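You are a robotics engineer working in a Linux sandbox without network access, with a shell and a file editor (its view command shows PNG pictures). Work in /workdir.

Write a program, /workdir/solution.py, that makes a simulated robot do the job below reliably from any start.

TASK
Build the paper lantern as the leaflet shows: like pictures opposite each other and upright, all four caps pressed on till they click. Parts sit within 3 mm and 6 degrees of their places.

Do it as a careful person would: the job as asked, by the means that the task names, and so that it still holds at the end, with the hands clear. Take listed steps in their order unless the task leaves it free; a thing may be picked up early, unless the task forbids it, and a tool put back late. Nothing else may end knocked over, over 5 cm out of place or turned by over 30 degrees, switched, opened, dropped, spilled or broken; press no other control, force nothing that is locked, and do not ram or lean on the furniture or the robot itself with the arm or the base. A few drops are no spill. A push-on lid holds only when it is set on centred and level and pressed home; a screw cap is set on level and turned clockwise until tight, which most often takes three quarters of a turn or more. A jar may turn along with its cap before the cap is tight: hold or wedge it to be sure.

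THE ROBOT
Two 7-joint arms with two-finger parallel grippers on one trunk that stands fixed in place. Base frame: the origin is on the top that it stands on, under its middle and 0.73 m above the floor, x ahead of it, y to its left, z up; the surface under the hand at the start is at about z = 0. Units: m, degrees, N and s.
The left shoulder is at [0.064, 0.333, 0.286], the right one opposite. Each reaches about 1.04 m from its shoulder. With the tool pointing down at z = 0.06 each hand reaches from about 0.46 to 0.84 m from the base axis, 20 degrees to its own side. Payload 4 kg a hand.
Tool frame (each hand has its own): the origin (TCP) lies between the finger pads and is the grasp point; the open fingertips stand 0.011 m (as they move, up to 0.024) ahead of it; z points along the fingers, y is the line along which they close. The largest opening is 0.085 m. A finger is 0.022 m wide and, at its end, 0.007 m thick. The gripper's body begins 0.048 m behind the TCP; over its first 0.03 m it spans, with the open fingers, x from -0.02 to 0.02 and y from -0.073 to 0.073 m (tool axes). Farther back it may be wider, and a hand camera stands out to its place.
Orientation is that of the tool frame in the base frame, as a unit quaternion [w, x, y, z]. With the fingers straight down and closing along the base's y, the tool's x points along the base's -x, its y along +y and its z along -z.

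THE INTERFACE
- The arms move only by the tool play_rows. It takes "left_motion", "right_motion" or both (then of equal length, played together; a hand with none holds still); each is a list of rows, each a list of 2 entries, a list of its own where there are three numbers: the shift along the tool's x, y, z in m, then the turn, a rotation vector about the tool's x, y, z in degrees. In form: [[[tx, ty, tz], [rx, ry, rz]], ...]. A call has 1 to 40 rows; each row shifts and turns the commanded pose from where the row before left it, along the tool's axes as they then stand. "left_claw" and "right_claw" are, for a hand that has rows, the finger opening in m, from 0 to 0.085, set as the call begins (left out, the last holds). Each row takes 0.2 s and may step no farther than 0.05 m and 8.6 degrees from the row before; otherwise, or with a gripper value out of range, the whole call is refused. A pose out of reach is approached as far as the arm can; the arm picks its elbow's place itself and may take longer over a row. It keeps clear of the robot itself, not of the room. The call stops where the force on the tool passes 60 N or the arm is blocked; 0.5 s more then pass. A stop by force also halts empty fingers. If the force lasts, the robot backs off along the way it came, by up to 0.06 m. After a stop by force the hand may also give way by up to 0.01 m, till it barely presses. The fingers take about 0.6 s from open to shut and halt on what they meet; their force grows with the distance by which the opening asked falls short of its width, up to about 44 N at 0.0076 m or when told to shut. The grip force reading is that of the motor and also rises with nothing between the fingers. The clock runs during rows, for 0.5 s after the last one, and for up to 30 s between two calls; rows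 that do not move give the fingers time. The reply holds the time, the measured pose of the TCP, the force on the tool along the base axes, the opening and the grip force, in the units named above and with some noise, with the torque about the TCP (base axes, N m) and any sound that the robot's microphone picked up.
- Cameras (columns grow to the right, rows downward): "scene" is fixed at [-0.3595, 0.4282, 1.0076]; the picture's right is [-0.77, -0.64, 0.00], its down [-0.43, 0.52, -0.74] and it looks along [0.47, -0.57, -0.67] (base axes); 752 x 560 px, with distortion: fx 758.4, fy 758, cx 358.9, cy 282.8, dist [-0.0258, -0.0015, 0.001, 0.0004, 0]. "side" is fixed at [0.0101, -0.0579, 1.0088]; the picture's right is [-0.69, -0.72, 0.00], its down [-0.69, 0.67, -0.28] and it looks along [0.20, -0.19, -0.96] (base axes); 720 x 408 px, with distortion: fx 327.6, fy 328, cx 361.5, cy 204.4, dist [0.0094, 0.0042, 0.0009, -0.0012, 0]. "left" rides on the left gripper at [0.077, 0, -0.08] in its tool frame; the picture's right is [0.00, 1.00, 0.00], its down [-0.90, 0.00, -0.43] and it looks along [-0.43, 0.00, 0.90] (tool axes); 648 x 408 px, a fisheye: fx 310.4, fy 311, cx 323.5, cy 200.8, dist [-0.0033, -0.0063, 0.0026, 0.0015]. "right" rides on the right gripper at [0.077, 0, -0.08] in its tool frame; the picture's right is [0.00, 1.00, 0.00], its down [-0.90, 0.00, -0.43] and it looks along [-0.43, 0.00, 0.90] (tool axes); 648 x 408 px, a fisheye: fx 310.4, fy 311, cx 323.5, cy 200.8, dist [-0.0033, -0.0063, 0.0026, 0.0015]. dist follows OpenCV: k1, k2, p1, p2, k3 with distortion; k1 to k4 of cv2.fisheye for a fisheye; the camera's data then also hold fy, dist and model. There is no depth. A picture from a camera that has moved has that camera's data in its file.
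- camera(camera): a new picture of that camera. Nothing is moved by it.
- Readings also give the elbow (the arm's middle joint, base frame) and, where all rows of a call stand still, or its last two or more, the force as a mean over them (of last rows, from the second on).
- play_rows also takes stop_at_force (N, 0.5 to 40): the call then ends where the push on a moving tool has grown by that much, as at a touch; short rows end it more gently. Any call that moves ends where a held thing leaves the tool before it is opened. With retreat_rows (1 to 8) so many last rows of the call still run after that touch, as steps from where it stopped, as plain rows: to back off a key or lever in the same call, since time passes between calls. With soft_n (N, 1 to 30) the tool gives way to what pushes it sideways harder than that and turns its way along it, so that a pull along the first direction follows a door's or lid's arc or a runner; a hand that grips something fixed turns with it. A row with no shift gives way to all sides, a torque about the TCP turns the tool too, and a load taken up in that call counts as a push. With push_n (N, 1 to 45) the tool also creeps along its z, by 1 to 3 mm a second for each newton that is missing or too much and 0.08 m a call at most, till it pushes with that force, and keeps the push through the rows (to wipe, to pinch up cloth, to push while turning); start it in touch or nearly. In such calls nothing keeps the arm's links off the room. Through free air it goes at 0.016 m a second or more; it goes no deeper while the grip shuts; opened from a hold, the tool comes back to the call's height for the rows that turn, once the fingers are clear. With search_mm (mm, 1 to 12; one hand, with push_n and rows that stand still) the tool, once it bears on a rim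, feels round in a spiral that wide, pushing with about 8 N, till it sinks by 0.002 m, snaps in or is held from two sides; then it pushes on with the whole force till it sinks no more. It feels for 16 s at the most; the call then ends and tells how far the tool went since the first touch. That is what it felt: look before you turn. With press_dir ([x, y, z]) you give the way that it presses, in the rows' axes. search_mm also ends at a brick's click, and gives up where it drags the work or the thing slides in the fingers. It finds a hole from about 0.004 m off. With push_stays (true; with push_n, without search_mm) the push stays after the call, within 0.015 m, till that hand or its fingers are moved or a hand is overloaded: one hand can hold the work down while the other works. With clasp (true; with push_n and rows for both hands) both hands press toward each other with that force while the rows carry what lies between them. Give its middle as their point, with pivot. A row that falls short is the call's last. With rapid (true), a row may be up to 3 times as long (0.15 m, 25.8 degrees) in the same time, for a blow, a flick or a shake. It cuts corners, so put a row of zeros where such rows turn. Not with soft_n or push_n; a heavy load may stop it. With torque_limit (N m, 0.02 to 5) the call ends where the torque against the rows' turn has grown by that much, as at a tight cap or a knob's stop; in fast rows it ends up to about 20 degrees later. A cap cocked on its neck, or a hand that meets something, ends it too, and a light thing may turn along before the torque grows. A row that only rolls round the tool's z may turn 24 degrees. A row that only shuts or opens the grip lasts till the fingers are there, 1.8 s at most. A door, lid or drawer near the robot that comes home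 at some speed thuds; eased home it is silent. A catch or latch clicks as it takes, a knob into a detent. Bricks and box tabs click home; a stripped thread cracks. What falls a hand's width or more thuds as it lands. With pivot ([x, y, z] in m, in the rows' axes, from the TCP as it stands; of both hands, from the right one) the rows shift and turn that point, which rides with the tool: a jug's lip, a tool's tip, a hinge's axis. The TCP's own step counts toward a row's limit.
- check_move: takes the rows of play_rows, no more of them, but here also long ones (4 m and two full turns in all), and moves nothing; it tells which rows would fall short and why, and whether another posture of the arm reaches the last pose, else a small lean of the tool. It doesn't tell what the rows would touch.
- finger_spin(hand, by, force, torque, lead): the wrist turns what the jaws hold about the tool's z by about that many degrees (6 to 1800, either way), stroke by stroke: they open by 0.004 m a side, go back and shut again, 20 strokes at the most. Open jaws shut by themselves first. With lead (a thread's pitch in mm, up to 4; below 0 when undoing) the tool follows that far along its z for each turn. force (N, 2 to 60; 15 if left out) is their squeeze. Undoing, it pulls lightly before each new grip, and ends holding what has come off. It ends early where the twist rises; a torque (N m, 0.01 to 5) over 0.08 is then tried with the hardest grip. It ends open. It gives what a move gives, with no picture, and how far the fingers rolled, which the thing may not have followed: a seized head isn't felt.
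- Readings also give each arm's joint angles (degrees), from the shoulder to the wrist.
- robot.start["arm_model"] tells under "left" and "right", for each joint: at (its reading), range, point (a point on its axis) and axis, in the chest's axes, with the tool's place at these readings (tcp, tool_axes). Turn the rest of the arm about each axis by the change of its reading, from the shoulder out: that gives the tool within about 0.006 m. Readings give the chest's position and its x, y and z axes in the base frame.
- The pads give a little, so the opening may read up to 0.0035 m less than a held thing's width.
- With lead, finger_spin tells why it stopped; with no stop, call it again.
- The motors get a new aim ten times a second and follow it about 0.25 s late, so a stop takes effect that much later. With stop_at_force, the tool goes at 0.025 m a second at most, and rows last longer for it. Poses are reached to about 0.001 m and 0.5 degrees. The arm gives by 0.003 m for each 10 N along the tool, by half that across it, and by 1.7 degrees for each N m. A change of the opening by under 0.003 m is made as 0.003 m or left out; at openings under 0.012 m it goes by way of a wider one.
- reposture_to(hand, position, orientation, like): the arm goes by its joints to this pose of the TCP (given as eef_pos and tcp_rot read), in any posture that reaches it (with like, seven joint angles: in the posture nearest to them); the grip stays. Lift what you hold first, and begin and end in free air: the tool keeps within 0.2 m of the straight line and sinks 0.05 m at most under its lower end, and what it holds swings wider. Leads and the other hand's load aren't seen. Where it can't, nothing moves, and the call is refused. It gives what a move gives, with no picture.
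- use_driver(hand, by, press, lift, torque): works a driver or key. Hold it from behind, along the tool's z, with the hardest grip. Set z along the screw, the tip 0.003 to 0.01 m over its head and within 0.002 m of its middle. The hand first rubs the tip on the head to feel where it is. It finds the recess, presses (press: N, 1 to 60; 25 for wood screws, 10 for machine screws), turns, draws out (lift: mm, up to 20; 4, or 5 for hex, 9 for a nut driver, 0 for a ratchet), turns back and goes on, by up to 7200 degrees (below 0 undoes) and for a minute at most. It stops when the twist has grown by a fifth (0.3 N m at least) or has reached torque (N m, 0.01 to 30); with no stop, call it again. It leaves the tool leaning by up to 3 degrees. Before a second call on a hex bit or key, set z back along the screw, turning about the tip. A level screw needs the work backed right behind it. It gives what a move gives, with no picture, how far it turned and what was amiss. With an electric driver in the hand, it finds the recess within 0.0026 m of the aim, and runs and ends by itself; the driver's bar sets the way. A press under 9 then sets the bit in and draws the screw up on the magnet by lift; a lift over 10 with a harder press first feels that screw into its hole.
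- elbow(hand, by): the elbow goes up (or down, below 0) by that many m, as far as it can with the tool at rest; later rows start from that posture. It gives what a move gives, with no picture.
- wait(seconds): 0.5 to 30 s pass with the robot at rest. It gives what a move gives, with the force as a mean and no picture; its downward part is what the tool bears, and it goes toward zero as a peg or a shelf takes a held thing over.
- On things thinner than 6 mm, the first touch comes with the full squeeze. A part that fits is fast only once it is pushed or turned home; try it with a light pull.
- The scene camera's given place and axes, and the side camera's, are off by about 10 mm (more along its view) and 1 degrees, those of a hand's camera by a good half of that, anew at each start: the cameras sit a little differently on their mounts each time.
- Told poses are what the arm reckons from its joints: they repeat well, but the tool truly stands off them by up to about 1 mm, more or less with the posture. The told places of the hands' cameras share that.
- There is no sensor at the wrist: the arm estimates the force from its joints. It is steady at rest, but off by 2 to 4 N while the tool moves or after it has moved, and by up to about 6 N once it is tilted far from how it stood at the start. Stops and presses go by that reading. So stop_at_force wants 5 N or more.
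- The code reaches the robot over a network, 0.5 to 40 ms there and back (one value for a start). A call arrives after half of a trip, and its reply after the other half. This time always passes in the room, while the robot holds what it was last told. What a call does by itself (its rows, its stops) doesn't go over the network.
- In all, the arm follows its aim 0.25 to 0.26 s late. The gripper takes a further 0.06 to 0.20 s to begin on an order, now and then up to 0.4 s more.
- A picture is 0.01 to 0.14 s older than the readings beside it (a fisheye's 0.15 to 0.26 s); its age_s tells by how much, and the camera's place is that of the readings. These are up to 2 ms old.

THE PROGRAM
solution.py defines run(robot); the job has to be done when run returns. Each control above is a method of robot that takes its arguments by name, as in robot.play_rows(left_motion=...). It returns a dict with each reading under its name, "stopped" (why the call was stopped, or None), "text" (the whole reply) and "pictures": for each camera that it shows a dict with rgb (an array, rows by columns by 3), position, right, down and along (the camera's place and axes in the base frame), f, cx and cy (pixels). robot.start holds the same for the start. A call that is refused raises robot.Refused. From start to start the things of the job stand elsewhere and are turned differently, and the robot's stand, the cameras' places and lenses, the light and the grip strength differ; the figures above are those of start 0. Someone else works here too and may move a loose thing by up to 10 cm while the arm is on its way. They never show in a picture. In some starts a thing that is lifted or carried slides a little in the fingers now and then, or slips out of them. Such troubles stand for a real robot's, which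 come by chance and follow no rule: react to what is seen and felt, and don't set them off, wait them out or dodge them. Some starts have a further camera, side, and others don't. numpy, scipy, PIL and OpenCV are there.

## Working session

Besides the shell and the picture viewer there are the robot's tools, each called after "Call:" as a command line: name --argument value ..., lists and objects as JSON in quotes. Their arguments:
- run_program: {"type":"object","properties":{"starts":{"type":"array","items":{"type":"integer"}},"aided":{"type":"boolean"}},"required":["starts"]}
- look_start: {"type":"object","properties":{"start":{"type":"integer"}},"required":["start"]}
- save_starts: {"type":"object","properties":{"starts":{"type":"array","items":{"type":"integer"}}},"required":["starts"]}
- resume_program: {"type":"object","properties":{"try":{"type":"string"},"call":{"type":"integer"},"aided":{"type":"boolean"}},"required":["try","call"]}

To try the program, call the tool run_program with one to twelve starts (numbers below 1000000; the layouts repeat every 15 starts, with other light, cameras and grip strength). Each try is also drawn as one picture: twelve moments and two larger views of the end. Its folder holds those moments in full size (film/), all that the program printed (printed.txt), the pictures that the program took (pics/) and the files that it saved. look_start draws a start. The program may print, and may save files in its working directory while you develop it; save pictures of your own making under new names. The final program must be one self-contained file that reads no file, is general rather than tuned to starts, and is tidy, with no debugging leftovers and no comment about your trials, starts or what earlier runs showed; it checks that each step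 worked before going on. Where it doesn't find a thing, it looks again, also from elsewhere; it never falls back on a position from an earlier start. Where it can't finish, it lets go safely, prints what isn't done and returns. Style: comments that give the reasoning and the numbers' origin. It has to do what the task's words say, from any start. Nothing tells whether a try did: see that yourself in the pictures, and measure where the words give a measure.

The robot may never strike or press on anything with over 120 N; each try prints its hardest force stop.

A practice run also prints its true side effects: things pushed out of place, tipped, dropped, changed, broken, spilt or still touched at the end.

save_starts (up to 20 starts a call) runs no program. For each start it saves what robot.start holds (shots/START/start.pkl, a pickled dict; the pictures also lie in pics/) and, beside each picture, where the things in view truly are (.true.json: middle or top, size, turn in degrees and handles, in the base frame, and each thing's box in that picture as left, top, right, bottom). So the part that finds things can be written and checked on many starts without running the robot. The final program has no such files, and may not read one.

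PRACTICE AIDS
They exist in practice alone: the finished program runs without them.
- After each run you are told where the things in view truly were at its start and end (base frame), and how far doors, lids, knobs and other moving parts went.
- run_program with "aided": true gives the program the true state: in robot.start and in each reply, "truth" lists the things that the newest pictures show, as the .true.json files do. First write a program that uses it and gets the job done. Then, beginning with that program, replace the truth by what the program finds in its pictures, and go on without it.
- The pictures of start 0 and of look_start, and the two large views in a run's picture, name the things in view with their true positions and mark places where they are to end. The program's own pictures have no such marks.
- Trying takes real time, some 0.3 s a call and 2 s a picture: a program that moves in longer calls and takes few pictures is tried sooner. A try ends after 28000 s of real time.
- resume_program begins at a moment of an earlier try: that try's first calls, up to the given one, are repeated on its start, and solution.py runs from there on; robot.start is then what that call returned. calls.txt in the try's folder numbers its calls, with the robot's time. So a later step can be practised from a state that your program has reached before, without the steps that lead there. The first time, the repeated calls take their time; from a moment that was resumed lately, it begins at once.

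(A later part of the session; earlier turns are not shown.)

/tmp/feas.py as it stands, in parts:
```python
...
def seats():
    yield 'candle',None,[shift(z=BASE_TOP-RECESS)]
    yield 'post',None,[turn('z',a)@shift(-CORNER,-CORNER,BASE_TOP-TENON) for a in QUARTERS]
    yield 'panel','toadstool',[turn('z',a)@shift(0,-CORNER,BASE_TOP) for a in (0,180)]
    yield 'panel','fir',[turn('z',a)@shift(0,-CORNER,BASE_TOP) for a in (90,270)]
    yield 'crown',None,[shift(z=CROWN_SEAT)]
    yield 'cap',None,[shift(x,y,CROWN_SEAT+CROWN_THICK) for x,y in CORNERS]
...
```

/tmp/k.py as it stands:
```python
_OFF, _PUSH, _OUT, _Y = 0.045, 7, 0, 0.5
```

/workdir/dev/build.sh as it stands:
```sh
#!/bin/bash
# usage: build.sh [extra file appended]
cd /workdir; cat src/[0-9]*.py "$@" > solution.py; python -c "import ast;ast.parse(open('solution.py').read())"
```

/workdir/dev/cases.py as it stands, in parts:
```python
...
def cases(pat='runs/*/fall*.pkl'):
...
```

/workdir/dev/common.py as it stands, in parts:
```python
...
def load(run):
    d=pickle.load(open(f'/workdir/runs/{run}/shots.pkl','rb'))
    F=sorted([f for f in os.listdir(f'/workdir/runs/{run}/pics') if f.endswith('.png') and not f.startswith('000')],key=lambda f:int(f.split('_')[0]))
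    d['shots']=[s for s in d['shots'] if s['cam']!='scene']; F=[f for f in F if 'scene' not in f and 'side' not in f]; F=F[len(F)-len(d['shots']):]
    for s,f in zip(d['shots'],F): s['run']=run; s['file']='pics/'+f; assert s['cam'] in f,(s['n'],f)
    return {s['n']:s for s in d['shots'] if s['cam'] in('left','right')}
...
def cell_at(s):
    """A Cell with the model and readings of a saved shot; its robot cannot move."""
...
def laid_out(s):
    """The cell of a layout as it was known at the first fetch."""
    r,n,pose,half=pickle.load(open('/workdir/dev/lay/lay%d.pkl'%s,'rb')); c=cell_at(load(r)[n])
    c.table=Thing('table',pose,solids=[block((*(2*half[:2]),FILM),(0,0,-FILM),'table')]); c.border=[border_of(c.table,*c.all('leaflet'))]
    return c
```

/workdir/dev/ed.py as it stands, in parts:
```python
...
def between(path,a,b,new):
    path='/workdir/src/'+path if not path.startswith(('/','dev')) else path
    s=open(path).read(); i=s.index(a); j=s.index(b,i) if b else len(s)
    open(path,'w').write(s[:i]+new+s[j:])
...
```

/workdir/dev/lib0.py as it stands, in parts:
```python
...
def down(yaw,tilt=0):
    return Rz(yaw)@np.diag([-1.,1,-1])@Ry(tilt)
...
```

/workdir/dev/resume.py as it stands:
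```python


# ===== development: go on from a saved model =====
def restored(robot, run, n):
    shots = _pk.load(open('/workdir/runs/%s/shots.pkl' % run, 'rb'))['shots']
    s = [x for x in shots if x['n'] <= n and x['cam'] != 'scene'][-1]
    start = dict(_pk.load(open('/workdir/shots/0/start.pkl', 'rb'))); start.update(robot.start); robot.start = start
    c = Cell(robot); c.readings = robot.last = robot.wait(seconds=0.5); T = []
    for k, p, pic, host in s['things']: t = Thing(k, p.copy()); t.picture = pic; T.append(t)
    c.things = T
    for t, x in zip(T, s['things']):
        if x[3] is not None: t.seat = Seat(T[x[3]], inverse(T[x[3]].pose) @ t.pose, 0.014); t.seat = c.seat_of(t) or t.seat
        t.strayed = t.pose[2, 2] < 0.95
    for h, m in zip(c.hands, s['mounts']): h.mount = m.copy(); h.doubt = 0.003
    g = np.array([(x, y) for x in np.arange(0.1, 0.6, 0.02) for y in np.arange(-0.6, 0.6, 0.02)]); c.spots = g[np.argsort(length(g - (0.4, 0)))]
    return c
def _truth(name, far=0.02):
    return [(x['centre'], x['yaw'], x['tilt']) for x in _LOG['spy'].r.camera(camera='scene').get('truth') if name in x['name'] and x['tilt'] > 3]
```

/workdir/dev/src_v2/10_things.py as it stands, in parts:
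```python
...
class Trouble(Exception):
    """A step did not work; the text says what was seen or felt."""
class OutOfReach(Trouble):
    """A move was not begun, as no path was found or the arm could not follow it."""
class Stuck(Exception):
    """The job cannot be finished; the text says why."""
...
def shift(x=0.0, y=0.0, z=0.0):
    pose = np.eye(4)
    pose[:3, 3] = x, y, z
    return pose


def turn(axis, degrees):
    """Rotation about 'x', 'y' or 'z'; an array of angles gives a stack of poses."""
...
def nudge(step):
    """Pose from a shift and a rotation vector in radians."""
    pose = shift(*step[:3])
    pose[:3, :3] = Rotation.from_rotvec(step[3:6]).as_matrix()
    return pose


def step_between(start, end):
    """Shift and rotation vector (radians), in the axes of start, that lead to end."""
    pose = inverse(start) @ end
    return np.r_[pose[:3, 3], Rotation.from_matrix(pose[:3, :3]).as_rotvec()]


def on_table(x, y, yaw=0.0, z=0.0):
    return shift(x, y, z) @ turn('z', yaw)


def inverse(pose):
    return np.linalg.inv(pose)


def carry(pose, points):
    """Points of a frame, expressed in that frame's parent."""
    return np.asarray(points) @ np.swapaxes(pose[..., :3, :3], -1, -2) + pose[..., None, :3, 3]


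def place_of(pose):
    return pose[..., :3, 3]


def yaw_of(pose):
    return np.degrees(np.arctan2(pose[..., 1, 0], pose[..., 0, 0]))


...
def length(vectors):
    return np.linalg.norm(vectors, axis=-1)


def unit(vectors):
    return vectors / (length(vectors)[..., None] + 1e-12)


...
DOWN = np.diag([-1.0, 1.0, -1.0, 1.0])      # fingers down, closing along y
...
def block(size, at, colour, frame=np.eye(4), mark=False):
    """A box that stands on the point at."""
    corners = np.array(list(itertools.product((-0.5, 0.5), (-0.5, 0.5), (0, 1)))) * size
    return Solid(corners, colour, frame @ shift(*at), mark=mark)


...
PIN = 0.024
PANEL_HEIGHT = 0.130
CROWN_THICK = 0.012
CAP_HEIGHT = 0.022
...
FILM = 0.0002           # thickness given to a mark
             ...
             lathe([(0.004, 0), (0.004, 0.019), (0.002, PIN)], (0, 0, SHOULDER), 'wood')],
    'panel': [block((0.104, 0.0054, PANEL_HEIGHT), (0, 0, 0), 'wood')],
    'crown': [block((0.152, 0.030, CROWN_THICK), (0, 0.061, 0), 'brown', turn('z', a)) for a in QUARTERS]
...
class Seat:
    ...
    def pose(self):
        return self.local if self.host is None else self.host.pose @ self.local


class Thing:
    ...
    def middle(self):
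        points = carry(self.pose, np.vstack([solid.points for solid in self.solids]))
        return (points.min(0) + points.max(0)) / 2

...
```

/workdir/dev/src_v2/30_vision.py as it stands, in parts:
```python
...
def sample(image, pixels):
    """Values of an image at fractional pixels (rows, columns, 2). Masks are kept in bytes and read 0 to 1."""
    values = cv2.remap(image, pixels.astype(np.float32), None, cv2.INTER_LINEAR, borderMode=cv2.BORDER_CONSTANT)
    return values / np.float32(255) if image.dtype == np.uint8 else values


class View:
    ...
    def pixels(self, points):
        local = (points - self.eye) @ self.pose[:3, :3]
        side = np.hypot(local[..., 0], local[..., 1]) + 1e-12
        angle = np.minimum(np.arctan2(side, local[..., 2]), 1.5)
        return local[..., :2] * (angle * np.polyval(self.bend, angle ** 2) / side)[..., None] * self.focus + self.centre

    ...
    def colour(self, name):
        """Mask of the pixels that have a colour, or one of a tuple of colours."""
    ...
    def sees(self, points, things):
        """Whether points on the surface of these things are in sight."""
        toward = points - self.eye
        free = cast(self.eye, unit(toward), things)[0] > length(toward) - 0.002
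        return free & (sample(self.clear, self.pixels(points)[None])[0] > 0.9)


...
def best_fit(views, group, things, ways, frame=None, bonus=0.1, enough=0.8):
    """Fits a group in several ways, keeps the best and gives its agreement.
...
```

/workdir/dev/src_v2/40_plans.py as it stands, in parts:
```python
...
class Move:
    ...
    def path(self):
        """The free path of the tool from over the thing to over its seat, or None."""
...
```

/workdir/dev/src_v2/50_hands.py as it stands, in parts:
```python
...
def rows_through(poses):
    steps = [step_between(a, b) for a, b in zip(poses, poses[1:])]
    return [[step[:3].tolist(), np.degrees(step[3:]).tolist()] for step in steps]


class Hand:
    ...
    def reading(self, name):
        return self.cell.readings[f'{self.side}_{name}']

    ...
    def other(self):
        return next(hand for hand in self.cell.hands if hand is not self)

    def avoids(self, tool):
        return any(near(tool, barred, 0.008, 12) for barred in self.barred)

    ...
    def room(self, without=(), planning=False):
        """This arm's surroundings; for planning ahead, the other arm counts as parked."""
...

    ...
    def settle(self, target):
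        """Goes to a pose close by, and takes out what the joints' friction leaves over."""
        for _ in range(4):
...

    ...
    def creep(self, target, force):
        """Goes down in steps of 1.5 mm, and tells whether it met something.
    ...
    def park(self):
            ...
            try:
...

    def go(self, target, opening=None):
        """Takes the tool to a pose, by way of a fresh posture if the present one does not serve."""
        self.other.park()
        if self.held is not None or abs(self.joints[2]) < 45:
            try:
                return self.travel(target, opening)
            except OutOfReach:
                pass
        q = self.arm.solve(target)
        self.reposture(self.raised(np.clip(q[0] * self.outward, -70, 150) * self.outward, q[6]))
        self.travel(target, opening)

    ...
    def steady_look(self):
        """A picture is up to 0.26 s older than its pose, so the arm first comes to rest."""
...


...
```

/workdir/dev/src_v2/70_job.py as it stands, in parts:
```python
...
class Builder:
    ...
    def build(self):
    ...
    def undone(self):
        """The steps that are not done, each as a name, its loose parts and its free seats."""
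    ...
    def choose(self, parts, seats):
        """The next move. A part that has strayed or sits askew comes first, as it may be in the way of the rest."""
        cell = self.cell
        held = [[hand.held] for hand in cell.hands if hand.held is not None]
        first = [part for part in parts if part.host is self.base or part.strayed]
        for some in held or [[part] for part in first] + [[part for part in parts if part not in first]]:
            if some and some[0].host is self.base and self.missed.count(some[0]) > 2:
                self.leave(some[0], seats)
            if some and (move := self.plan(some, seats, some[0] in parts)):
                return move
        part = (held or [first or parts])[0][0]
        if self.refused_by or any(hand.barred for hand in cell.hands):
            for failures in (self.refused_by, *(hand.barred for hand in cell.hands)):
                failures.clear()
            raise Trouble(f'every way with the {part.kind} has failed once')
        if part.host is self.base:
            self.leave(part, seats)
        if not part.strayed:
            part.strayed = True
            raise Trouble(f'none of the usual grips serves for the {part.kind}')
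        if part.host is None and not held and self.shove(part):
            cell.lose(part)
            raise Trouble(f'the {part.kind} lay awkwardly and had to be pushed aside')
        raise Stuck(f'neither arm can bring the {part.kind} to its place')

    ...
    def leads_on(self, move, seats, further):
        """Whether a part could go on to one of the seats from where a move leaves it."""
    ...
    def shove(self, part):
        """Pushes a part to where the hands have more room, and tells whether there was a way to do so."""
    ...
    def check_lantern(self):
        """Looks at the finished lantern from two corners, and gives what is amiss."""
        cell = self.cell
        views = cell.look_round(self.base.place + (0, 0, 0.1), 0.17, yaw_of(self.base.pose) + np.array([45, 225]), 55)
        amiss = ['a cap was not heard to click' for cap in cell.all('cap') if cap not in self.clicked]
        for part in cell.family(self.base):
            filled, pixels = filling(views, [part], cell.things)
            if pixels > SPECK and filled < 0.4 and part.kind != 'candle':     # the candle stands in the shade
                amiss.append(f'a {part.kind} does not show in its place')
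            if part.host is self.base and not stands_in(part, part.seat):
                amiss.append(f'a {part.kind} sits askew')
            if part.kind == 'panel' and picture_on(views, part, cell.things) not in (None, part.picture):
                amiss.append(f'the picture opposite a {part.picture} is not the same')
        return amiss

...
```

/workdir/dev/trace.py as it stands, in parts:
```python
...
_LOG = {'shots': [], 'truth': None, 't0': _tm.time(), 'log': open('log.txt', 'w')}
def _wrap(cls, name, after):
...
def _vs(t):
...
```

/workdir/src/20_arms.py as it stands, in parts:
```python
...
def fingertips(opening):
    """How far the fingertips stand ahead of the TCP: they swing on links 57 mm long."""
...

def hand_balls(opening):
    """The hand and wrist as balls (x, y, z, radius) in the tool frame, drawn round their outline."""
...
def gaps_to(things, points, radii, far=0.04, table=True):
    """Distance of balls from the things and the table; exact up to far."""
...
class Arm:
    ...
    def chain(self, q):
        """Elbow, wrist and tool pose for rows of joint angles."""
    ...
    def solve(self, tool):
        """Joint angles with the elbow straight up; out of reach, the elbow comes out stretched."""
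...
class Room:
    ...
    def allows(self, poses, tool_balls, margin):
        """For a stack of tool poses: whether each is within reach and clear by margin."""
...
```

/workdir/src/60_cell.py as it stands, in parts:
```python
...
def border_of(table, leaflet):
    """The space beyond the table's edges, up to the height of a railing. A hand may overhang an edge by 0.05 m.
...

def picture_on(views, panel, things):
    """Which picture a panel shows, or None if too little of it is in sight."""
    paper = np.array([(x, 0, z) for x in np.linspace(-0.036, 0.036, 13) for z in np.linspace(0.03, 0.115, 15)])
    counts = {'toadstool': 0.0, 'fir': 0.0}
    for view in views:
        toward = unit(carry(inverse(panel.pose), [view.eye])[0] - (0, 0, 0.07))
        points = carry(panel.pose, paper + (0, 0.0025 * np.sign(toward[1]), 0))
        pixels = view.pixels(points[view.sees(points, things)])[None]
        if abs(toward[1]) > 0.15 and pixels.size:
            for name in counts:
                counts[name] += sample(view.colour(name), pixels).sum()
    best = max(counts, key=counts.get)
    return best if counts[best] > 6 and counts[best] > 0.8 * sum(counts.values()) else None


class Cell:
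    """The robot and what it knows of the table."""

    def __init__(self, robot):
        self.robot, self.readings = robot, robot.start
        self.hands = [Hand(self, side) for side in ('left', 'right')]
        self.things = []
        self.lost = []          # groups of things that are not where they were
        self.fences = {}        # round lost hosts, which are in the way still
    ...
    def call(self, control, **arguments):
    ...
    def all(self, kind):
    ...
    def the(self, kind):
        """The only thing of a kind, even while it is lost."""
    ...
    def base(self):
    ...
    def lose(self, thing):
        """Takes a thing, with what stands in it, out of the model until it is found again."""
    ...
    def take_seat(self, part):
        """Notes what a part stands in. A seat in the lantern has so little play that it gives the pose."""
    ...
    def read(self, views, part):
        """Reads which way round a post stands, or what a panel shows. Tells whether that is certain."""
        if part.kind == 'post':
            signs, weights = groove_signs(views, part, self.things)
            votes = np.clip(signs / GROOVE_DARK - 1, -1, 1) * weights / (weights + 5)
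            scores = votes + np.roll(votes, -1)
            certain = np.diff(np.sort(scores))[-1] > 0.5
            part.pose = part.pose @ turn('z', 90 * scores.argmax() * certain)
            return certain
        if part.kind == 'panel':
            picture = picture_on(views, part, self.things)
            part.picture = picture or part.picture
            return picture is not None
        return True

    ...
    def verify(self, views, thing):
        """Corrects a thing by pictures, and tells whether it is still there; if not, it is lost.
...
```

View /tmp/m.png

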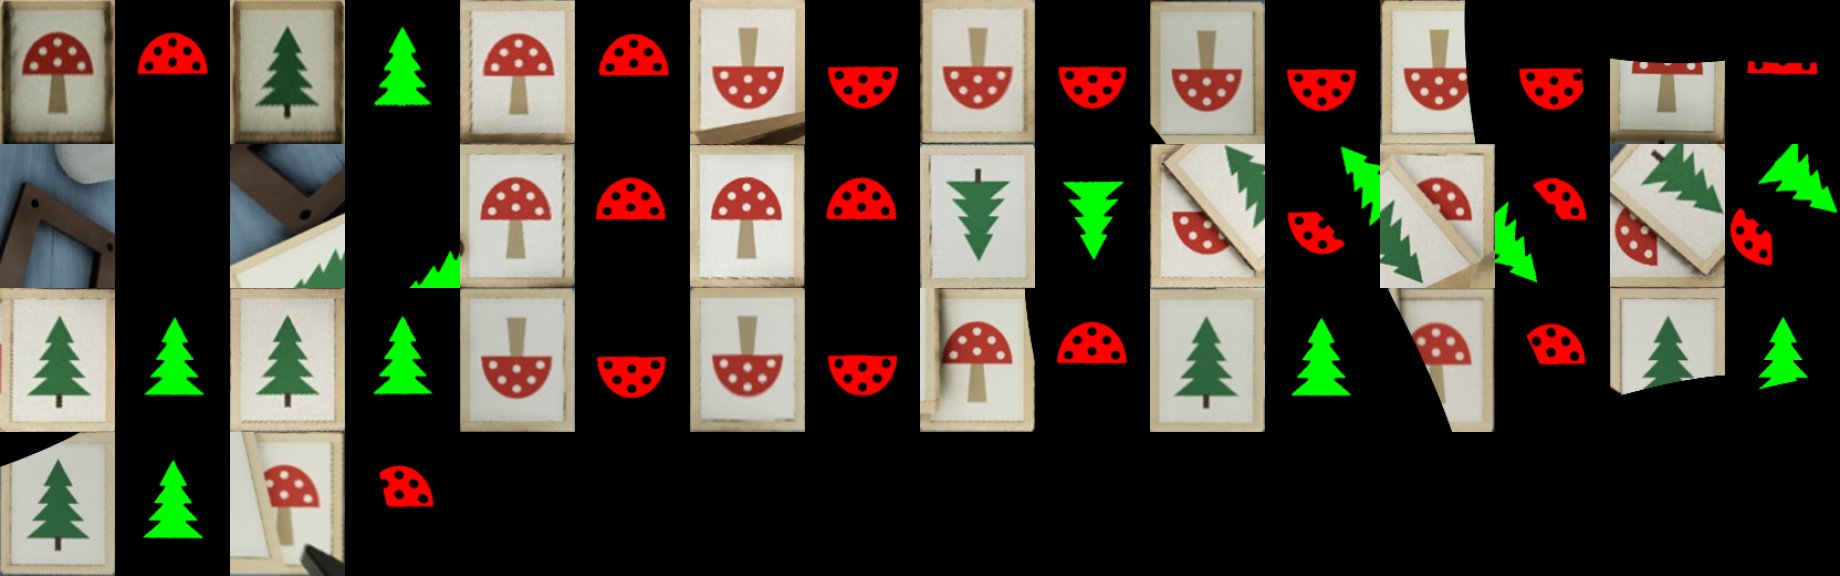

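```bash
cd /workdir && cat > /tmp/e.py <<'EOF'
import sys; sys.path.insert(0,'dev'); from ed import *
between(C,'def picture_on(','class Cell:','''def picture_on(views, panel, things):
    """Which picture a panel shows, or None if too little is in sight; and how many points say that it is upright.

    A toadstool's red is a half disc over the panel's middle, a fir's green a triangle; both faces show the same.
    """
    x, z = np.meshgrid(np.linspace(-0.036, 0.036, 13), np.linspace(0.023, PANEL_HEIGHT - 0.023, 15))
    drawn = {'toadstool': (z > 0.063) & (np.hypot(x / 0.032, (z - 0.063) / 0.038) < 1),
             'fir': (z > 0.034) & (np.abs(x) < 0.36 * (0.106 - z))}
    shown = {name: np.zeros(x.shape) for name in drawn}
    for view in views:
        toward = unit(carry(inverse(panel.pose), [view.eye])[0] - (0, 0, 0.07))
        points = carry(panel.pose, np.c_[x.ravel(), np.full(x.size, 0.0025 * np.sign(toward[1])), z.ravel()])
        seen = view.sees(points, things).reshape(x.shape) * (abs(toward[1]) > 0.15)
        for name in drawn:
            shown[name] += seen * sample(view.colour(name), view.pixels(points).reshape(*x.shape, 2))
    best = max(shown, key=lambda name: shown[name].sum())
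    if shown[best].sum() < max(6, 0.8 * np.sum([*shown.values()])):
        return None, 0
    return best, shown[best][drawn[best]].sum() - shown[best][drawn[best][::-1]].sum()


''')
sub(C,'''            picture = picture_on(views, part, self.things)
            part.picture = picture or part.picture
            return picture is not None
''','''            picture, upright = picture_on(views, part, self.things)
            part.picture = picture or part.picture
            if part.strayed and upright < 0:
                part.pose = part.pose @ shift(z=PANEL_HEIGHT) @ turn('y', 180)
            return abs(upright) > 6 if part.strayed else picture is not None
''')
sub(C,'"""Reads which way round a post stands, or what a panel shows. Tells whether that is certain."""','"""Reads which way round a post stands, or what a panel shows and which way up. Tells whether that is sure."""')
sub(J,'''            if part.kind == 'panel' and picture_on(views, part, cell.things) not in (None, part.picture):
                amiss.append(f'the picture opposite a {part.picture} is not the same')
''','''            picture, upright = picture_on(views, part, cell.things) if part.kind == 'panel' else (None, 0)
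            if picture not in (None, part.picture) or upright < -6:
                amiss.append(f'the place of an upright {part.picture} shows something else')
''')
sub(H,'''    def go(self, target, opening=None):
        """Takes the tool to a pose, by way of a fresh posture if the present one does not serve."""
        self.other.park()
''','''    def go(self, target, opening=None, alone=True):
        """Takes the tool to a pose, by way of a fresh posture if the present one does not serve."""
        if alone:
            self.other.park()
''')
EOF
python /tmp/e.py && cat > src/65_clasp.py <<'EOF'


# ----------------------------------------------------------------------------- standing a panel up

LEANS = np.arange(-50, 51, 10)      # of a clasping hand, about the line between the fingertips
STEEP = 30          # degrees from upright at which the table's friction is sure to hold a panel's lower edge
FLANK = turn('z', 180) @ DOWN @ shift(0.011, 0, 0.0025 - fingertips(0))     # a tool, from where its shut fingers' side bears


class Clasp:
    """One way to stand up a panel that has fallen flat, where no finger can get under it.

    The shut fingers of both hands press their sides on two opposite edges, near one end. The panel
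    is lifted, let swing down and left standing on the table, where one hand can take it as usual.
    A hub is a pose midway between the fingertips, with x toward the left hand and z up.
    """

    def __init__(self, cell, panel, yaw, inset, flip):
        self.cell, self.thing, self.seat = cell, panel, None
        self.span, height = (PANEL_HEIGHT, PANEL_WIDTH) if yaw else (PANEL_WIDTH, PANEL_HEIGHT)
        self.hang = height - inset      # from the fingertips to the edge that it will stand on
        self.line = shift(z=PANEL_HEIGHT / 2) @ turn('y', yaw) @ shift(z=height / 2 - inset) @ turn('z', flip)
        self.foot = None                # the place of that edge on the table
        self.leans = self.twisted = None
        self.state = None               # hub, leans and gap as last commanded

    @property
    def tilt(self):
        """Degrees by which the panel is swung out from hanging straight down."""
        line = self.thing.pose @ self.line
        return np.degrees(np.arctan2(line[2, 1], line[2, 2]))

    @property
    def hub(self):
        return self.thing.pose @ self.line @ turn('x', -self.tilt)

    @property
    def landing(self):
        return self.over_foot(0) @ inverse(self.line)

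    def over_foot(self, tilt, rise=0.0):
        """The hub when the panel stands on its place at a tilt."""
        return self.foot @ turn('x', tilt) @ shift(z=self.hang) @ turn('x', -tilt) @ shift(z=rise)

    def lifted(self, hub):
        """A level hub over another, so high that the panel swings clear of the base and the racks."""
        return on_table(*hub[:2, 3], yaw_of(hub), max(self.hub[2, 3], self.hang) + 0.035)

    def tools(self, hub, leans, gap):
        return [hub @ turn('x', lean) @ turn('z', yaw) @ shift(self.span / 2 + gap) @ FLANK
                for lean, yaw in zip(leans, (0, 180))]

    # ---------------------------------------------------------------------------------- planning

    def free_leans(self, *stops):
        """For each pair of LEANS, whether both arms are free at all stops: pairs of a hub and a gap."""
        free, balls = np.ones((len(LEANS),) * 2, bool), hand_balls(0)
        for hub, gap in stops:
            arms = []
            for axis, (hand, tools) in enumerate(zip(self.cell.hands, self.tools(hub, [LEANS] * 2, gap))):
                allowed = hand.room([self.thing], planning=True).allows(tools, balls, 0)
                allowed &= gaps_to([self.thing], carry(tools, balls[:, :3]), balls[:, 3], table=False).min(1) > -0.001
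                free &= np.expand_dims(allowed & ~np.array([hand.avoids(tool) for tool in tools]), 1 - axis)
                arms.append(hand.arm.balls(hand.arm.solve(tools), balls))
            if not free.any():
                break
            (left, radii), (right, _) = arms
            free &= (length(left[:, None, :, None] - right[:, None]) - radii[:, None] - radii).min((2, 3)) > 0.005
        return free

    def places(self):
        """Gives itself once for each place, nearest first, on which it can leave the panel standing."""
        hub, high, side = self.hub, self.lifted(self.hub), np.sign(self.tilt)
        at_start = self.free_leans((shift(z=0.003) @ hub, 0.004), (shift(z=0.05) @ hub, 0.004), (high, 0), (high, APART))
        others, skin = self.cell.hands[0].room([self.thing]).things, carry(inverse(self.line), self.thing.skin())
        offsets = sorted(itertools.product(np.arange(-0.12, 0.13, 0.03), repeat=2), key=length)
        for offset in offsets if at_start.any() else ():
            self.foot = on_table(*hub[:2, 3], yaw_of(hub)) @ shift(*offset) @ turn('x', side * STEEP) @ shift(z=-self.hang)
            self.foot = on_table(*self.foot[:2, 3], yaw_of(hub))
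            leaning, upright = self.over_foot(side * STEEP), self.over_foot(0)
            swing = self.lifted(leaning)
            swept = [self.lifted((high + swing) / 2) @ turn('x', self.tilt), leaning @ turn('x', side * STEEP), upright,
                     *swing @ turn('x', np.linspace(self.tilt, 0, 6))]
            if gaps_to(others, carry(np.array(swept), skin), 0, table=False).min() < 0.01:
                continue
            at_swing = self.free_leans((swing, 0))
            free = at_start & at_swing & self.free_leans((leaning, 0), (upright, 0), (self.lifted(upright), APART))
            for leans, twisted in itertools.product(sorted(LEANS[np.argwhere(free)], key=length),
                                                    sorted(LEANS[np.argwhere(at_swing)], key=length)):
                if abs(np.diff(twisted - leans)) in (30, 40) and np.diff(twisted) * np.diff(leans) >= 0:
                    self.leans, self.twisted = leans, twisted
                    yield self
                    break

    # ------------------------------------------------------------------------------------ moving

    def rows(self, states):
        ways = zip(*(self.tools(*state) for state in states))
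        return {f'{hand.side}_motion': rows_through(way) for hand, way in zip(self.cell.hands, ways)}

    def move(self, hub=None, leans=None, gap=None):
        """Moves both hands as one. The arms are soft, so the squeeze is set by the gap that is asked for."""
        start = self.state
        self.state = end = tuple(old if new is None else new for old, new in zip(start, (hub, leans, gap)))
        step = step_between(start[0], end[0])
        count = int(max(length(step[:3]) / 0.008, np.degrees(length(step[3:])) / 2.5,
                        np.abs(end[1] - start[1]).max() / 3, abs(end[2] - start[2]) / 0.004))
        shares = np.r_[np.linspace(0, 1, min(count, 36) + 2), 1, 1]
        states = [(start[0] @ nudge(share * step), *(a + share * (b - a) for a, b in zip(start[1:], end[1:])))
                  for share in shares]
        if self.cell.call('play_rows', **self.rows(states))['stopped']:
            raise Trouble(f'the hands were stopped at the panel: {self.cell.readings["stopped"]}')

    def forces(self):
        """The squeeze on the panel, and the upward push on both hands."""
        left, right = (np.array(hand.reading('contact_force')) for hand in self.cell.hands)
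        return (left - right) @ self.state[0][:3, 0] / 2, (left + right)[2]

    def slack(self):
        """By how much the fingers are farther apart than the panel is wide."""
        left, right = (place_of(hand.tool @ inverse(FLANK)) for hand in self.cell.hands)
        return (left - right) @ self.state[0][:3, 0] - self.span

    def squeeze(self, force):
        while self.forces()[0] < force or self.slack() > 0.002:
            if self.slack() < -0.004 or self.forces()[0] > 15:
                raise Trouble('the panel is not between the hands')
            self.move(gap=self.state[2] - 0.0015)

    def look(self, tilts):
        """Finds how the clasped panel hangs."""
        panel, hub, views = self.thing, self.state[0], [hand.look() for hand in self.cell.hands]
        ways = [(hub @ turn('x', tilt) @ inverse(self.line), (0.001, 0.003, 0.003, 8, 2, 2), 12) for tilt in tilts]
        if best_fit(views, [panel], self.cell.things, ways, ways[0][0] @ self.line, bonus=0.03) < 0.4:
            raise Trouble('the panel is not between the hands')

    def stand_up(self):
        cell, panel, (left, right) = self.cell, self.thing, self.cell.hands
        cell.doubted, side = panel.middle, np.sign(self.tilt)
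        self.state = self.lifted(self.hub), self.leans, APART
        swing = self.lifted(self.over_foot(side * STEEP))
        try:
            for hand, tool in zip(cell.hands, self.tools(*self.state)):
                hand.go(tool, 0, alone=hand is left)
                hand.settle(tool)
            stops = [self.state, (self.hub, self.leans, 0), (swing, self.leans, 0), (swing, self.twisted, 0),
                     (self.over_foot(0), self.leans, 0)]
            if 'every row is in reach' not in cell.robot.check_move(**self.rows(stops))['text']:
                raise OutOfReach('the arms cannot clasp the panel that way')
        except OutOfReach:
            for hand, tool in zip(cell.hands, self.tools(shift(z=0.003) @ self.hub, self.leans, 0.004)):
                hand.barred.append(tool)
            raise
        if not cell.verify([hand.steady_look() for hand in cell.hands], panel):
            raise Trouble('the panel is not where it was')
        try:
            self.move(gap=0.005)
            self.move(shift(z=0.015) @ self.hub)
            for hand, tool in zip(cell.hands, self.tools(self.hub, self.leans, 0.005)):
                hand.settle(shift(z=0.008) @ tool)
                hand.creep(shift(z=-0.006) @ tool, 3)
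            self.state = self.hub, self.leans, 0.005
            self.squeeze(7)
            self.move(self.lifted(self.hub))
            self.move(swing)
            for _ in range(8):
                self.squeeze(3)
                self.move(leans=self.twisted)
                self.move(leans=self.leans)
                self.look(self.tilt - side * np.array([15, 0, 30, 45, 60, 75, -15]))
                if abs(self.tilt) < STEEP:
                    break
            else:
                raise Trouble('the panel does not swing down')
            self.move(self.over_foot(self.tilt, 0.008))
            pushes = [self.forces()[1]]
            while pushes[-1] - np.median(pushes) < 3 and len(pushes) < 15:
                self.move(shift(z=-0.0015) @ self.state[0])
                pushes.append(self.forces()[1])
            for _ in range(4):
                self.move(self.over_foot(0) @ inverse(self.over_foot(self.tilt)) @ self.state[0])
                self.look([0, -5, 5, -15, 15])
                if abs(self.tilt) < 0.7:
                    break
        finally:
            self.move(gap=0.008)
            self.move(self.lifted(self.state[0]))
            self.move(gap=APART)


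APART = 0.035       # gap beside the panel at which one hand can come in or leave without the other


def clasps(cell, panel):
    """The ways to stand a panel up: on its foot, or else on a side, from where one hand can still turn it upright."""
    for yaw, inset, flip in itertools.product((0, 90, -90), (0.02, 0.035), (0, 180)):
        yield from itertools.islice(Clasp(cell, panel, yaw, inset, flip).places(), 3)
EOF
cat > /tmp/e.py <<'EOF'
import sys; sys.path.insert(0,'dev'); from ed import *
sub(T,"PANEL_HEIGHT = 0.130\n","PANEL_WIDTH, PANEL_HEIGHT = 0.104, 0.130\n")
sub(T,"block((0.104, 0.0054, PANEL_HEIGHT)","block((PANEL_WIDTH, 0.0054, PANEL_HEIGHT)")
sub(J,'''        if part.host is None and not held and self.shove(part):''','''        for clasp in clasps(cell, part) if part.kind == 'panel' and not held else ():
            if self.leads_on(clasp, seats, 1) or self.leads_on(clasp, seats, 2):
                clasp.stand_up()
                raise Trouble('the panel had to be stood up')
        if part.host is None and not held and self.shove(part):''')
EOF
python /tmp/e.py; dev/build.sh && cat > /tmp/f.py <<'EOF'
import sys; sys.path.insert(0,'dev')
from cases import *
def real():
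    for run in ('024_start3','026_start61','032_start2000','032_start2001'):
        S=load(run); ns=list(S); c=cell_at(S[ns[-1]]); l=laid_out(int(run.split('start')[1])%15); c.table,c.border=l.table,l.border
        for h in c.hands: h.held=None
        yield run,c,[p for p in c.all('panel') if p.strayed][0]
for name,c,p in itertools.chain(real(),cases()):
    t0=time.time(); b=Builder(c); seats=[s for s in c.base.seats['panel'] if all(length(t.place-place_of(s.pose))>0.01 for t in c.things)][:2]
    s='t%.0f z%.0f'%(np.degrees(np.arccos(min(1,abs(p.pose[2,1])))),p.middle[2]*1e3); out=[]
    for k in clasps(c,p):
        l=1 if b.leads_on(k,seats,1) else 2 if b.leads_on(k,seats,2) else 0
        out.append((k.span,round(k.hang,3),k.leans.tolist(),k.twisted.tolist(),round(length(place_of(k.foot)-p.middle),2),l))
        if l: break
    print(name,s,p.middle,len(out),out[-1:],'%.1fs'%(time.time()-t0),flush=True)
EOF
OPENBLAS_NUM_THREADS=1 python /tmp/f.py 2>&1 | sed 's/np.float64//g'
```

```text
024_start3 t1 z3 [ 0.535 -0.155  0.003] 1 [(0.104, 0.11, [-20, 0], [-20, 30], (0.01), 1)] 0.8s
026_start61 t12 z17 [ 0.272 -0.015  0.017] 1 [(0.104, 0.11, [0, -20], [20, -30], (0.04), 1)] 2.5s
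032_start2000 t19 z20 [0.214 0.23  0.02 ] 0 [] 0.2s
032_start2001 t0 z3 [ 0.557 -0.098  0.003] 1 [(0.104, 0.11, [30, 0], [30, -30], (0.02), 1)] 0.9s
start30010 t10 z41 [0.366 0.143 0.041] 1 [(0.104, 0.11, [10, -10], [10, -40], (0.08), 1)] 1.2s
start30011 t10 z19 [0.332 0.003 0.019] 1 [(0.104, 0.11, [10, -20], [20, -40], (0.12), 1)] 1.1s
start30012 t1 z32 [0.347 0.144 0.032] 1 [(0.104, 0.11, [0, -40], [30, -40], (0.12), 1)] 9.3s
start30013 t6 z9 [ 0.038 -0.628  0.009] 0 [] 0.1s
start30020 t71 z73 [0.249 0.209 0.073] 0 [] 0.1s
start30021 t1 z4 [ 0.15  -0.014  0.004] 1 [(0.104, 0.11, [10, -10], [20, -30], (0.02), 1)] 1.5s
start30022 t2 z31 [0.24  0.214 0.031] 0 [] 0.1s
start30030 t0 z3 [ 0.617 -0.153  0.003] 1 [(0.104, 0.11, [-20, 0], [-30, 20], (0.01), 1)] 1.3s
start30031 t3 z7 [ 0.552 -0.126  0.007] 24 [(0.13, 0.069, [20, 0], [20, -30], (0.04), 0)] 13.7s
start30040 t14 z19 [-0.022 -0.203  0.019] 0 [] 0.1s
start30041 t0 z3 [0.314 0.15  0.003] 1 [(0.104, 0.11, [0, -30], [20, -40], (0.01), 1)] 0.6s
start30060 t1 z4 [ 0.335 -0.228  0.004] 1 [(0.104, 0.11, [20, 0], [30, -20], (0.01), 1)] 1.1s
start30061 t11 z19 [0.51  0.004 0.019] 2 [(0.13, 0.084, [-10, 20], [-10, -10], (0.11), 2)] 6.8s
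start30070 t90 z52 [0.145 0.21  0.052] 0 [] 0.3s
start30071 t0 z3 [0.334 0.132 0.003] 1 [(0.104, 0.11, [10, -10], [30, -20], (0.03), 1)] 0.7s
start30072 t0 z3 [0.088 0.185 0.003] 1 [(0.104, 0.11, [20, -10], [40, -20], (0.01), 1)] 0.9s
start30073 t0 z27 [ 0.241 -0.191  0.027] 1 [(0.104, 0.11, [10, 30], [-20, 30], (0.06), 1)] 0.9s
start30074 t1 z9 [0.138 0.176 0.009] 1 [(0.104, 0.095, [-20, 10], [-30, 30], (0.02), 1)] 1.3s
```

```bash
cd /workdir && cat > /tmp/g.py <<'EOF'
import pickle,glob
for f in sorted(glob.glob('runs/057*/fall*.pkl')): print(f,pickle.load(open(f,'rb'))['call'])
for run in ('024_start3','026_start61','032_start2000','032_start2001','034_start0'):
    S=pickle.load(open(f'runs/{run}/shots.pkl','rb'))['shots']; print(run,S[-1]['n'],len(S))
EOF
python /tmp/g.py; tail -3 runs/057_start3003/calls.txt; head -5 runs/057_start3003/calls.txt
cat > dev/exp15.py <<'EOF'


# ===== development: go on from a fallen panel =====
import glob as _gl
def _case(robot):
    C = [(f.split('/')[3], _pk.load(open(f, 'rb'))['call']) for f in _gl.glob('/workdir/runs/057*/fall*.pkl')] + _CASES
    def off(c):
        s = [x for x in _pk.load(open('/workdir/runs/%s/shots.pkl' % c[0], 'rb'))['shots'] if x['n'] <= c[1] and x['cam'] != 'scene'][-1]['state']
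        return sum(np.abs(np.array(s[k + '_joint angles']) - robot.start[k + '_joint angles']).sum() for k in ('left', 'right'))
    return min(C, key=off)
def _panel_truth(p):
    T = [x for x in _LOG['spy'].r.camera(camera='scene').get('truth') or [] if ' panel' in x['name']]
    return [(x['centre'], x['yaw'], x['tilt']) for x in T if length(p.middle - x['centre']) < 0.08]
def _moved(r, s, *a, **k):
    print('   [%d] move %s gap %.1f leans %s z %.3f F %.1f %.1f slack %.1f' % (_LOG['spy'].n, _sys._getframe(2).f_code.co_name, s.state[2] * 1e3, s.state[1], s.state[0][2, 3], *s.forces(), s.slack() * 1e3))
_wrap(Clasp, 'move', _moved)
_wrap(Clasp, 'look', lambda r, s, *a: print('   tilt %.1f' % s.tilt))
_stand = Clasp.stand_up
def _standing(s):
    print('CLASP', s.span, s.hang, s.leans, s.twisted, place_of(s.foot), 'tilt', s.tilt)
    try: _stand(s)
    finally: print('   truth', _vs(s.thing))
Clasp.stand_up = _standing
def _run(robot):
    run, n = _case(robot); print('CASE', run, n)
    cell = restored(robot, run, n)
    _, _, pose, half = _pk.load(open('/workdir/dev/lay/lay%d.pkl' % (int(run.split('start')[1]) % 15), 'rb'))
    cell.table = Thing('table', pose, solids=[block((*(2 * half[:2]), FILM), (0, 0, -FILM), 'table')]); cell.border = [border_of(cell.table, cell.the('leaflet'))]
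    for t in cell.things:
        if t.host is cell.base: cell.take_seat(t); t.built_in = t.kind != 'cap'
    fallen = [t for t in cell.all('panel') if t.host is None and t.picture != 'gone']
    for t in fallen: t.strayed = True; cell.lose(t)
    b = Builder(cell); undone = b.undone
    def some():
        if all(t.host is cell.base and t.seat in cell.base.seats['panel'] for t in fallen) and _sys._getframe(1).f_code.co_name == 'build': raise Stuck('DONE')
        L = [(s[0], [p for p in s[1] if p in fallen], s[2]) for s in undone() if any(p in fallen for p in s[1])]
        return L
    b.undone = some
    try: print(b.build())
    except Stuck as e: print('STUCK', e)
EOF
echo "_CASES = [('034_start0', 147)]" > /tmp/k.py; dev/build.sh dev/trace.py dev/resume.py dev/exp15.py /tmp/k.py
```

```text
runs/057_start3001/fall0.pkl 658
runs/057_start3001/fall1.pkl 658
runs/057_start3001/fall2.pkl 1651
runs/057_start3001/fall3.pkl 1651
runs/057_start3002/fall0.pkl 488
runs/057_start3002/fall1.pkl 488
runs/057_start3002/fall2.pkl 575
runs/057_start3003/fall0.pkl 504
runs/057_start3003/fall1.pkl 677
runs/057_start3004/fall0.pkl 620
runs/057_start3004/fall1.pkl 740
runs/057_start3006/fall0.pkl 470
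runs/057_start3006/fall1.pkl 470
runs/057_start3007/fall0.pkl 497
runs/057_start3007/fall1.pkl 497
runs/057_start3007/fall2.pkl 848
runs/057_start3007/fall3.pkl 848
runs/057_start3007/fall4.pkl 848
024_start3 196 34
026_start61 453 62
032_start2000 452 63
032_start2001 548 76
034_start0 146 25
683 851.6 s reposture_to
684 854.6 s reposture_to
685 854.6 s camera
1 0.1 s check_move
2 1.6 s play_rows
3 4.7 s elbow
4 4.7 s check_move
5 6.2 s play_rows
```

Call:
resume_program --try "034_start0" --call 147 --aided true

```text
start 0: the program ran to its end; ended at 1496 s after 915 calls; force stops 2, the hardest at 70 N; side effects: none; picture: runs/062_start0/film.png
truly, at the start (base frame, m): lantern base middle [0.272, -0.188, 0.013], turned -66.0 degrees; battery candle middle [0.03, -0.193, 0.036], turned 2.0 degrees; grooved post middle [0.342, -0.397, 0.095], turned -106.0 degrees; grooved post middle [0.329, -0.445, 0.095], turned -16.0 degrees; grooved post middle [0.315, -0.493, 0.095], turned -106.0 degrees; grooved post middle [0.301, -0.541, 0.095], turned 164.0 degrees; toadstool panel middle [0.201, 0.03, 0.071], turned -92.0 degrees; fir panel middle [0.246, 0.029, 0.071], turned -92.0 degrees; toadstool panel middle [0.336, 0.026, 0.071], turned -92.0 degrees; fir panel middle [0.291, 0.027, 0.071], turned -92.0 degrees; crown frame middle [0.061, -0.575, 0.006], turned -9.0 degrees; post cap middle [0.059, -0.069, 0.011], turned -114.0 degrees; post cap middle [0.028, -0.255, 0.011], turned 112.0 degrees; post cap middle [0.17, -0.352, 0.011], turned 143.0 degrees; post cap middle [0.141, -0.434, 0.011], turned -18.0 degrees; panel rack middle [0.266, 0.028, 0.014], turned -92.0 degrees
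truly, at the end (base frame, m): lantern base middle [0.184, -0.088, 0.013], turned -28.0 degrees; battery candle middle [0.03, -0.193, 0.036], turned 2.0 degrees; grooved post middle [0.342, -0.397, 0.095], turned -106.0 degrees; grooved post middle [0.329, -0.445, 0.095], turned -16.0 degrees; grooved post middle [0.315, -0.493, 0.095], turned -106.0 degrees; grooved post middle [0.301, -0.541, 0.095], turned 164.0 degrees; toadstool panel middle [0.112, 0.083, 0.071], turned -89.0 degrees; fir panel middle [0.157, 0.084, 0.071], turned -89.0 degrees; toadstool panel middle [0.247, 0.086, 0.071], turned -89.0 degrees; fir panel middle [0.169, 0.285, 0.003], turned 167.0 degrees; crown frame middle [0.061, -0.575, 0.006], turned -9.0 degrees; post cap middle [0.059, -0.069, 0.011], turned -114.0 degrees; post cap middle [0.028, -0.255, 0.011], turned 112.0 degrees; post cap middle [0.17, -0.352, 0.011], turned 143.0 degrees; post cap middle [0.141, -0.434, 0.011], turned -18.0 degrees; paper lantern leaflet middle [0.368, 0.174, 0.133], turned -89.0 degrees
```

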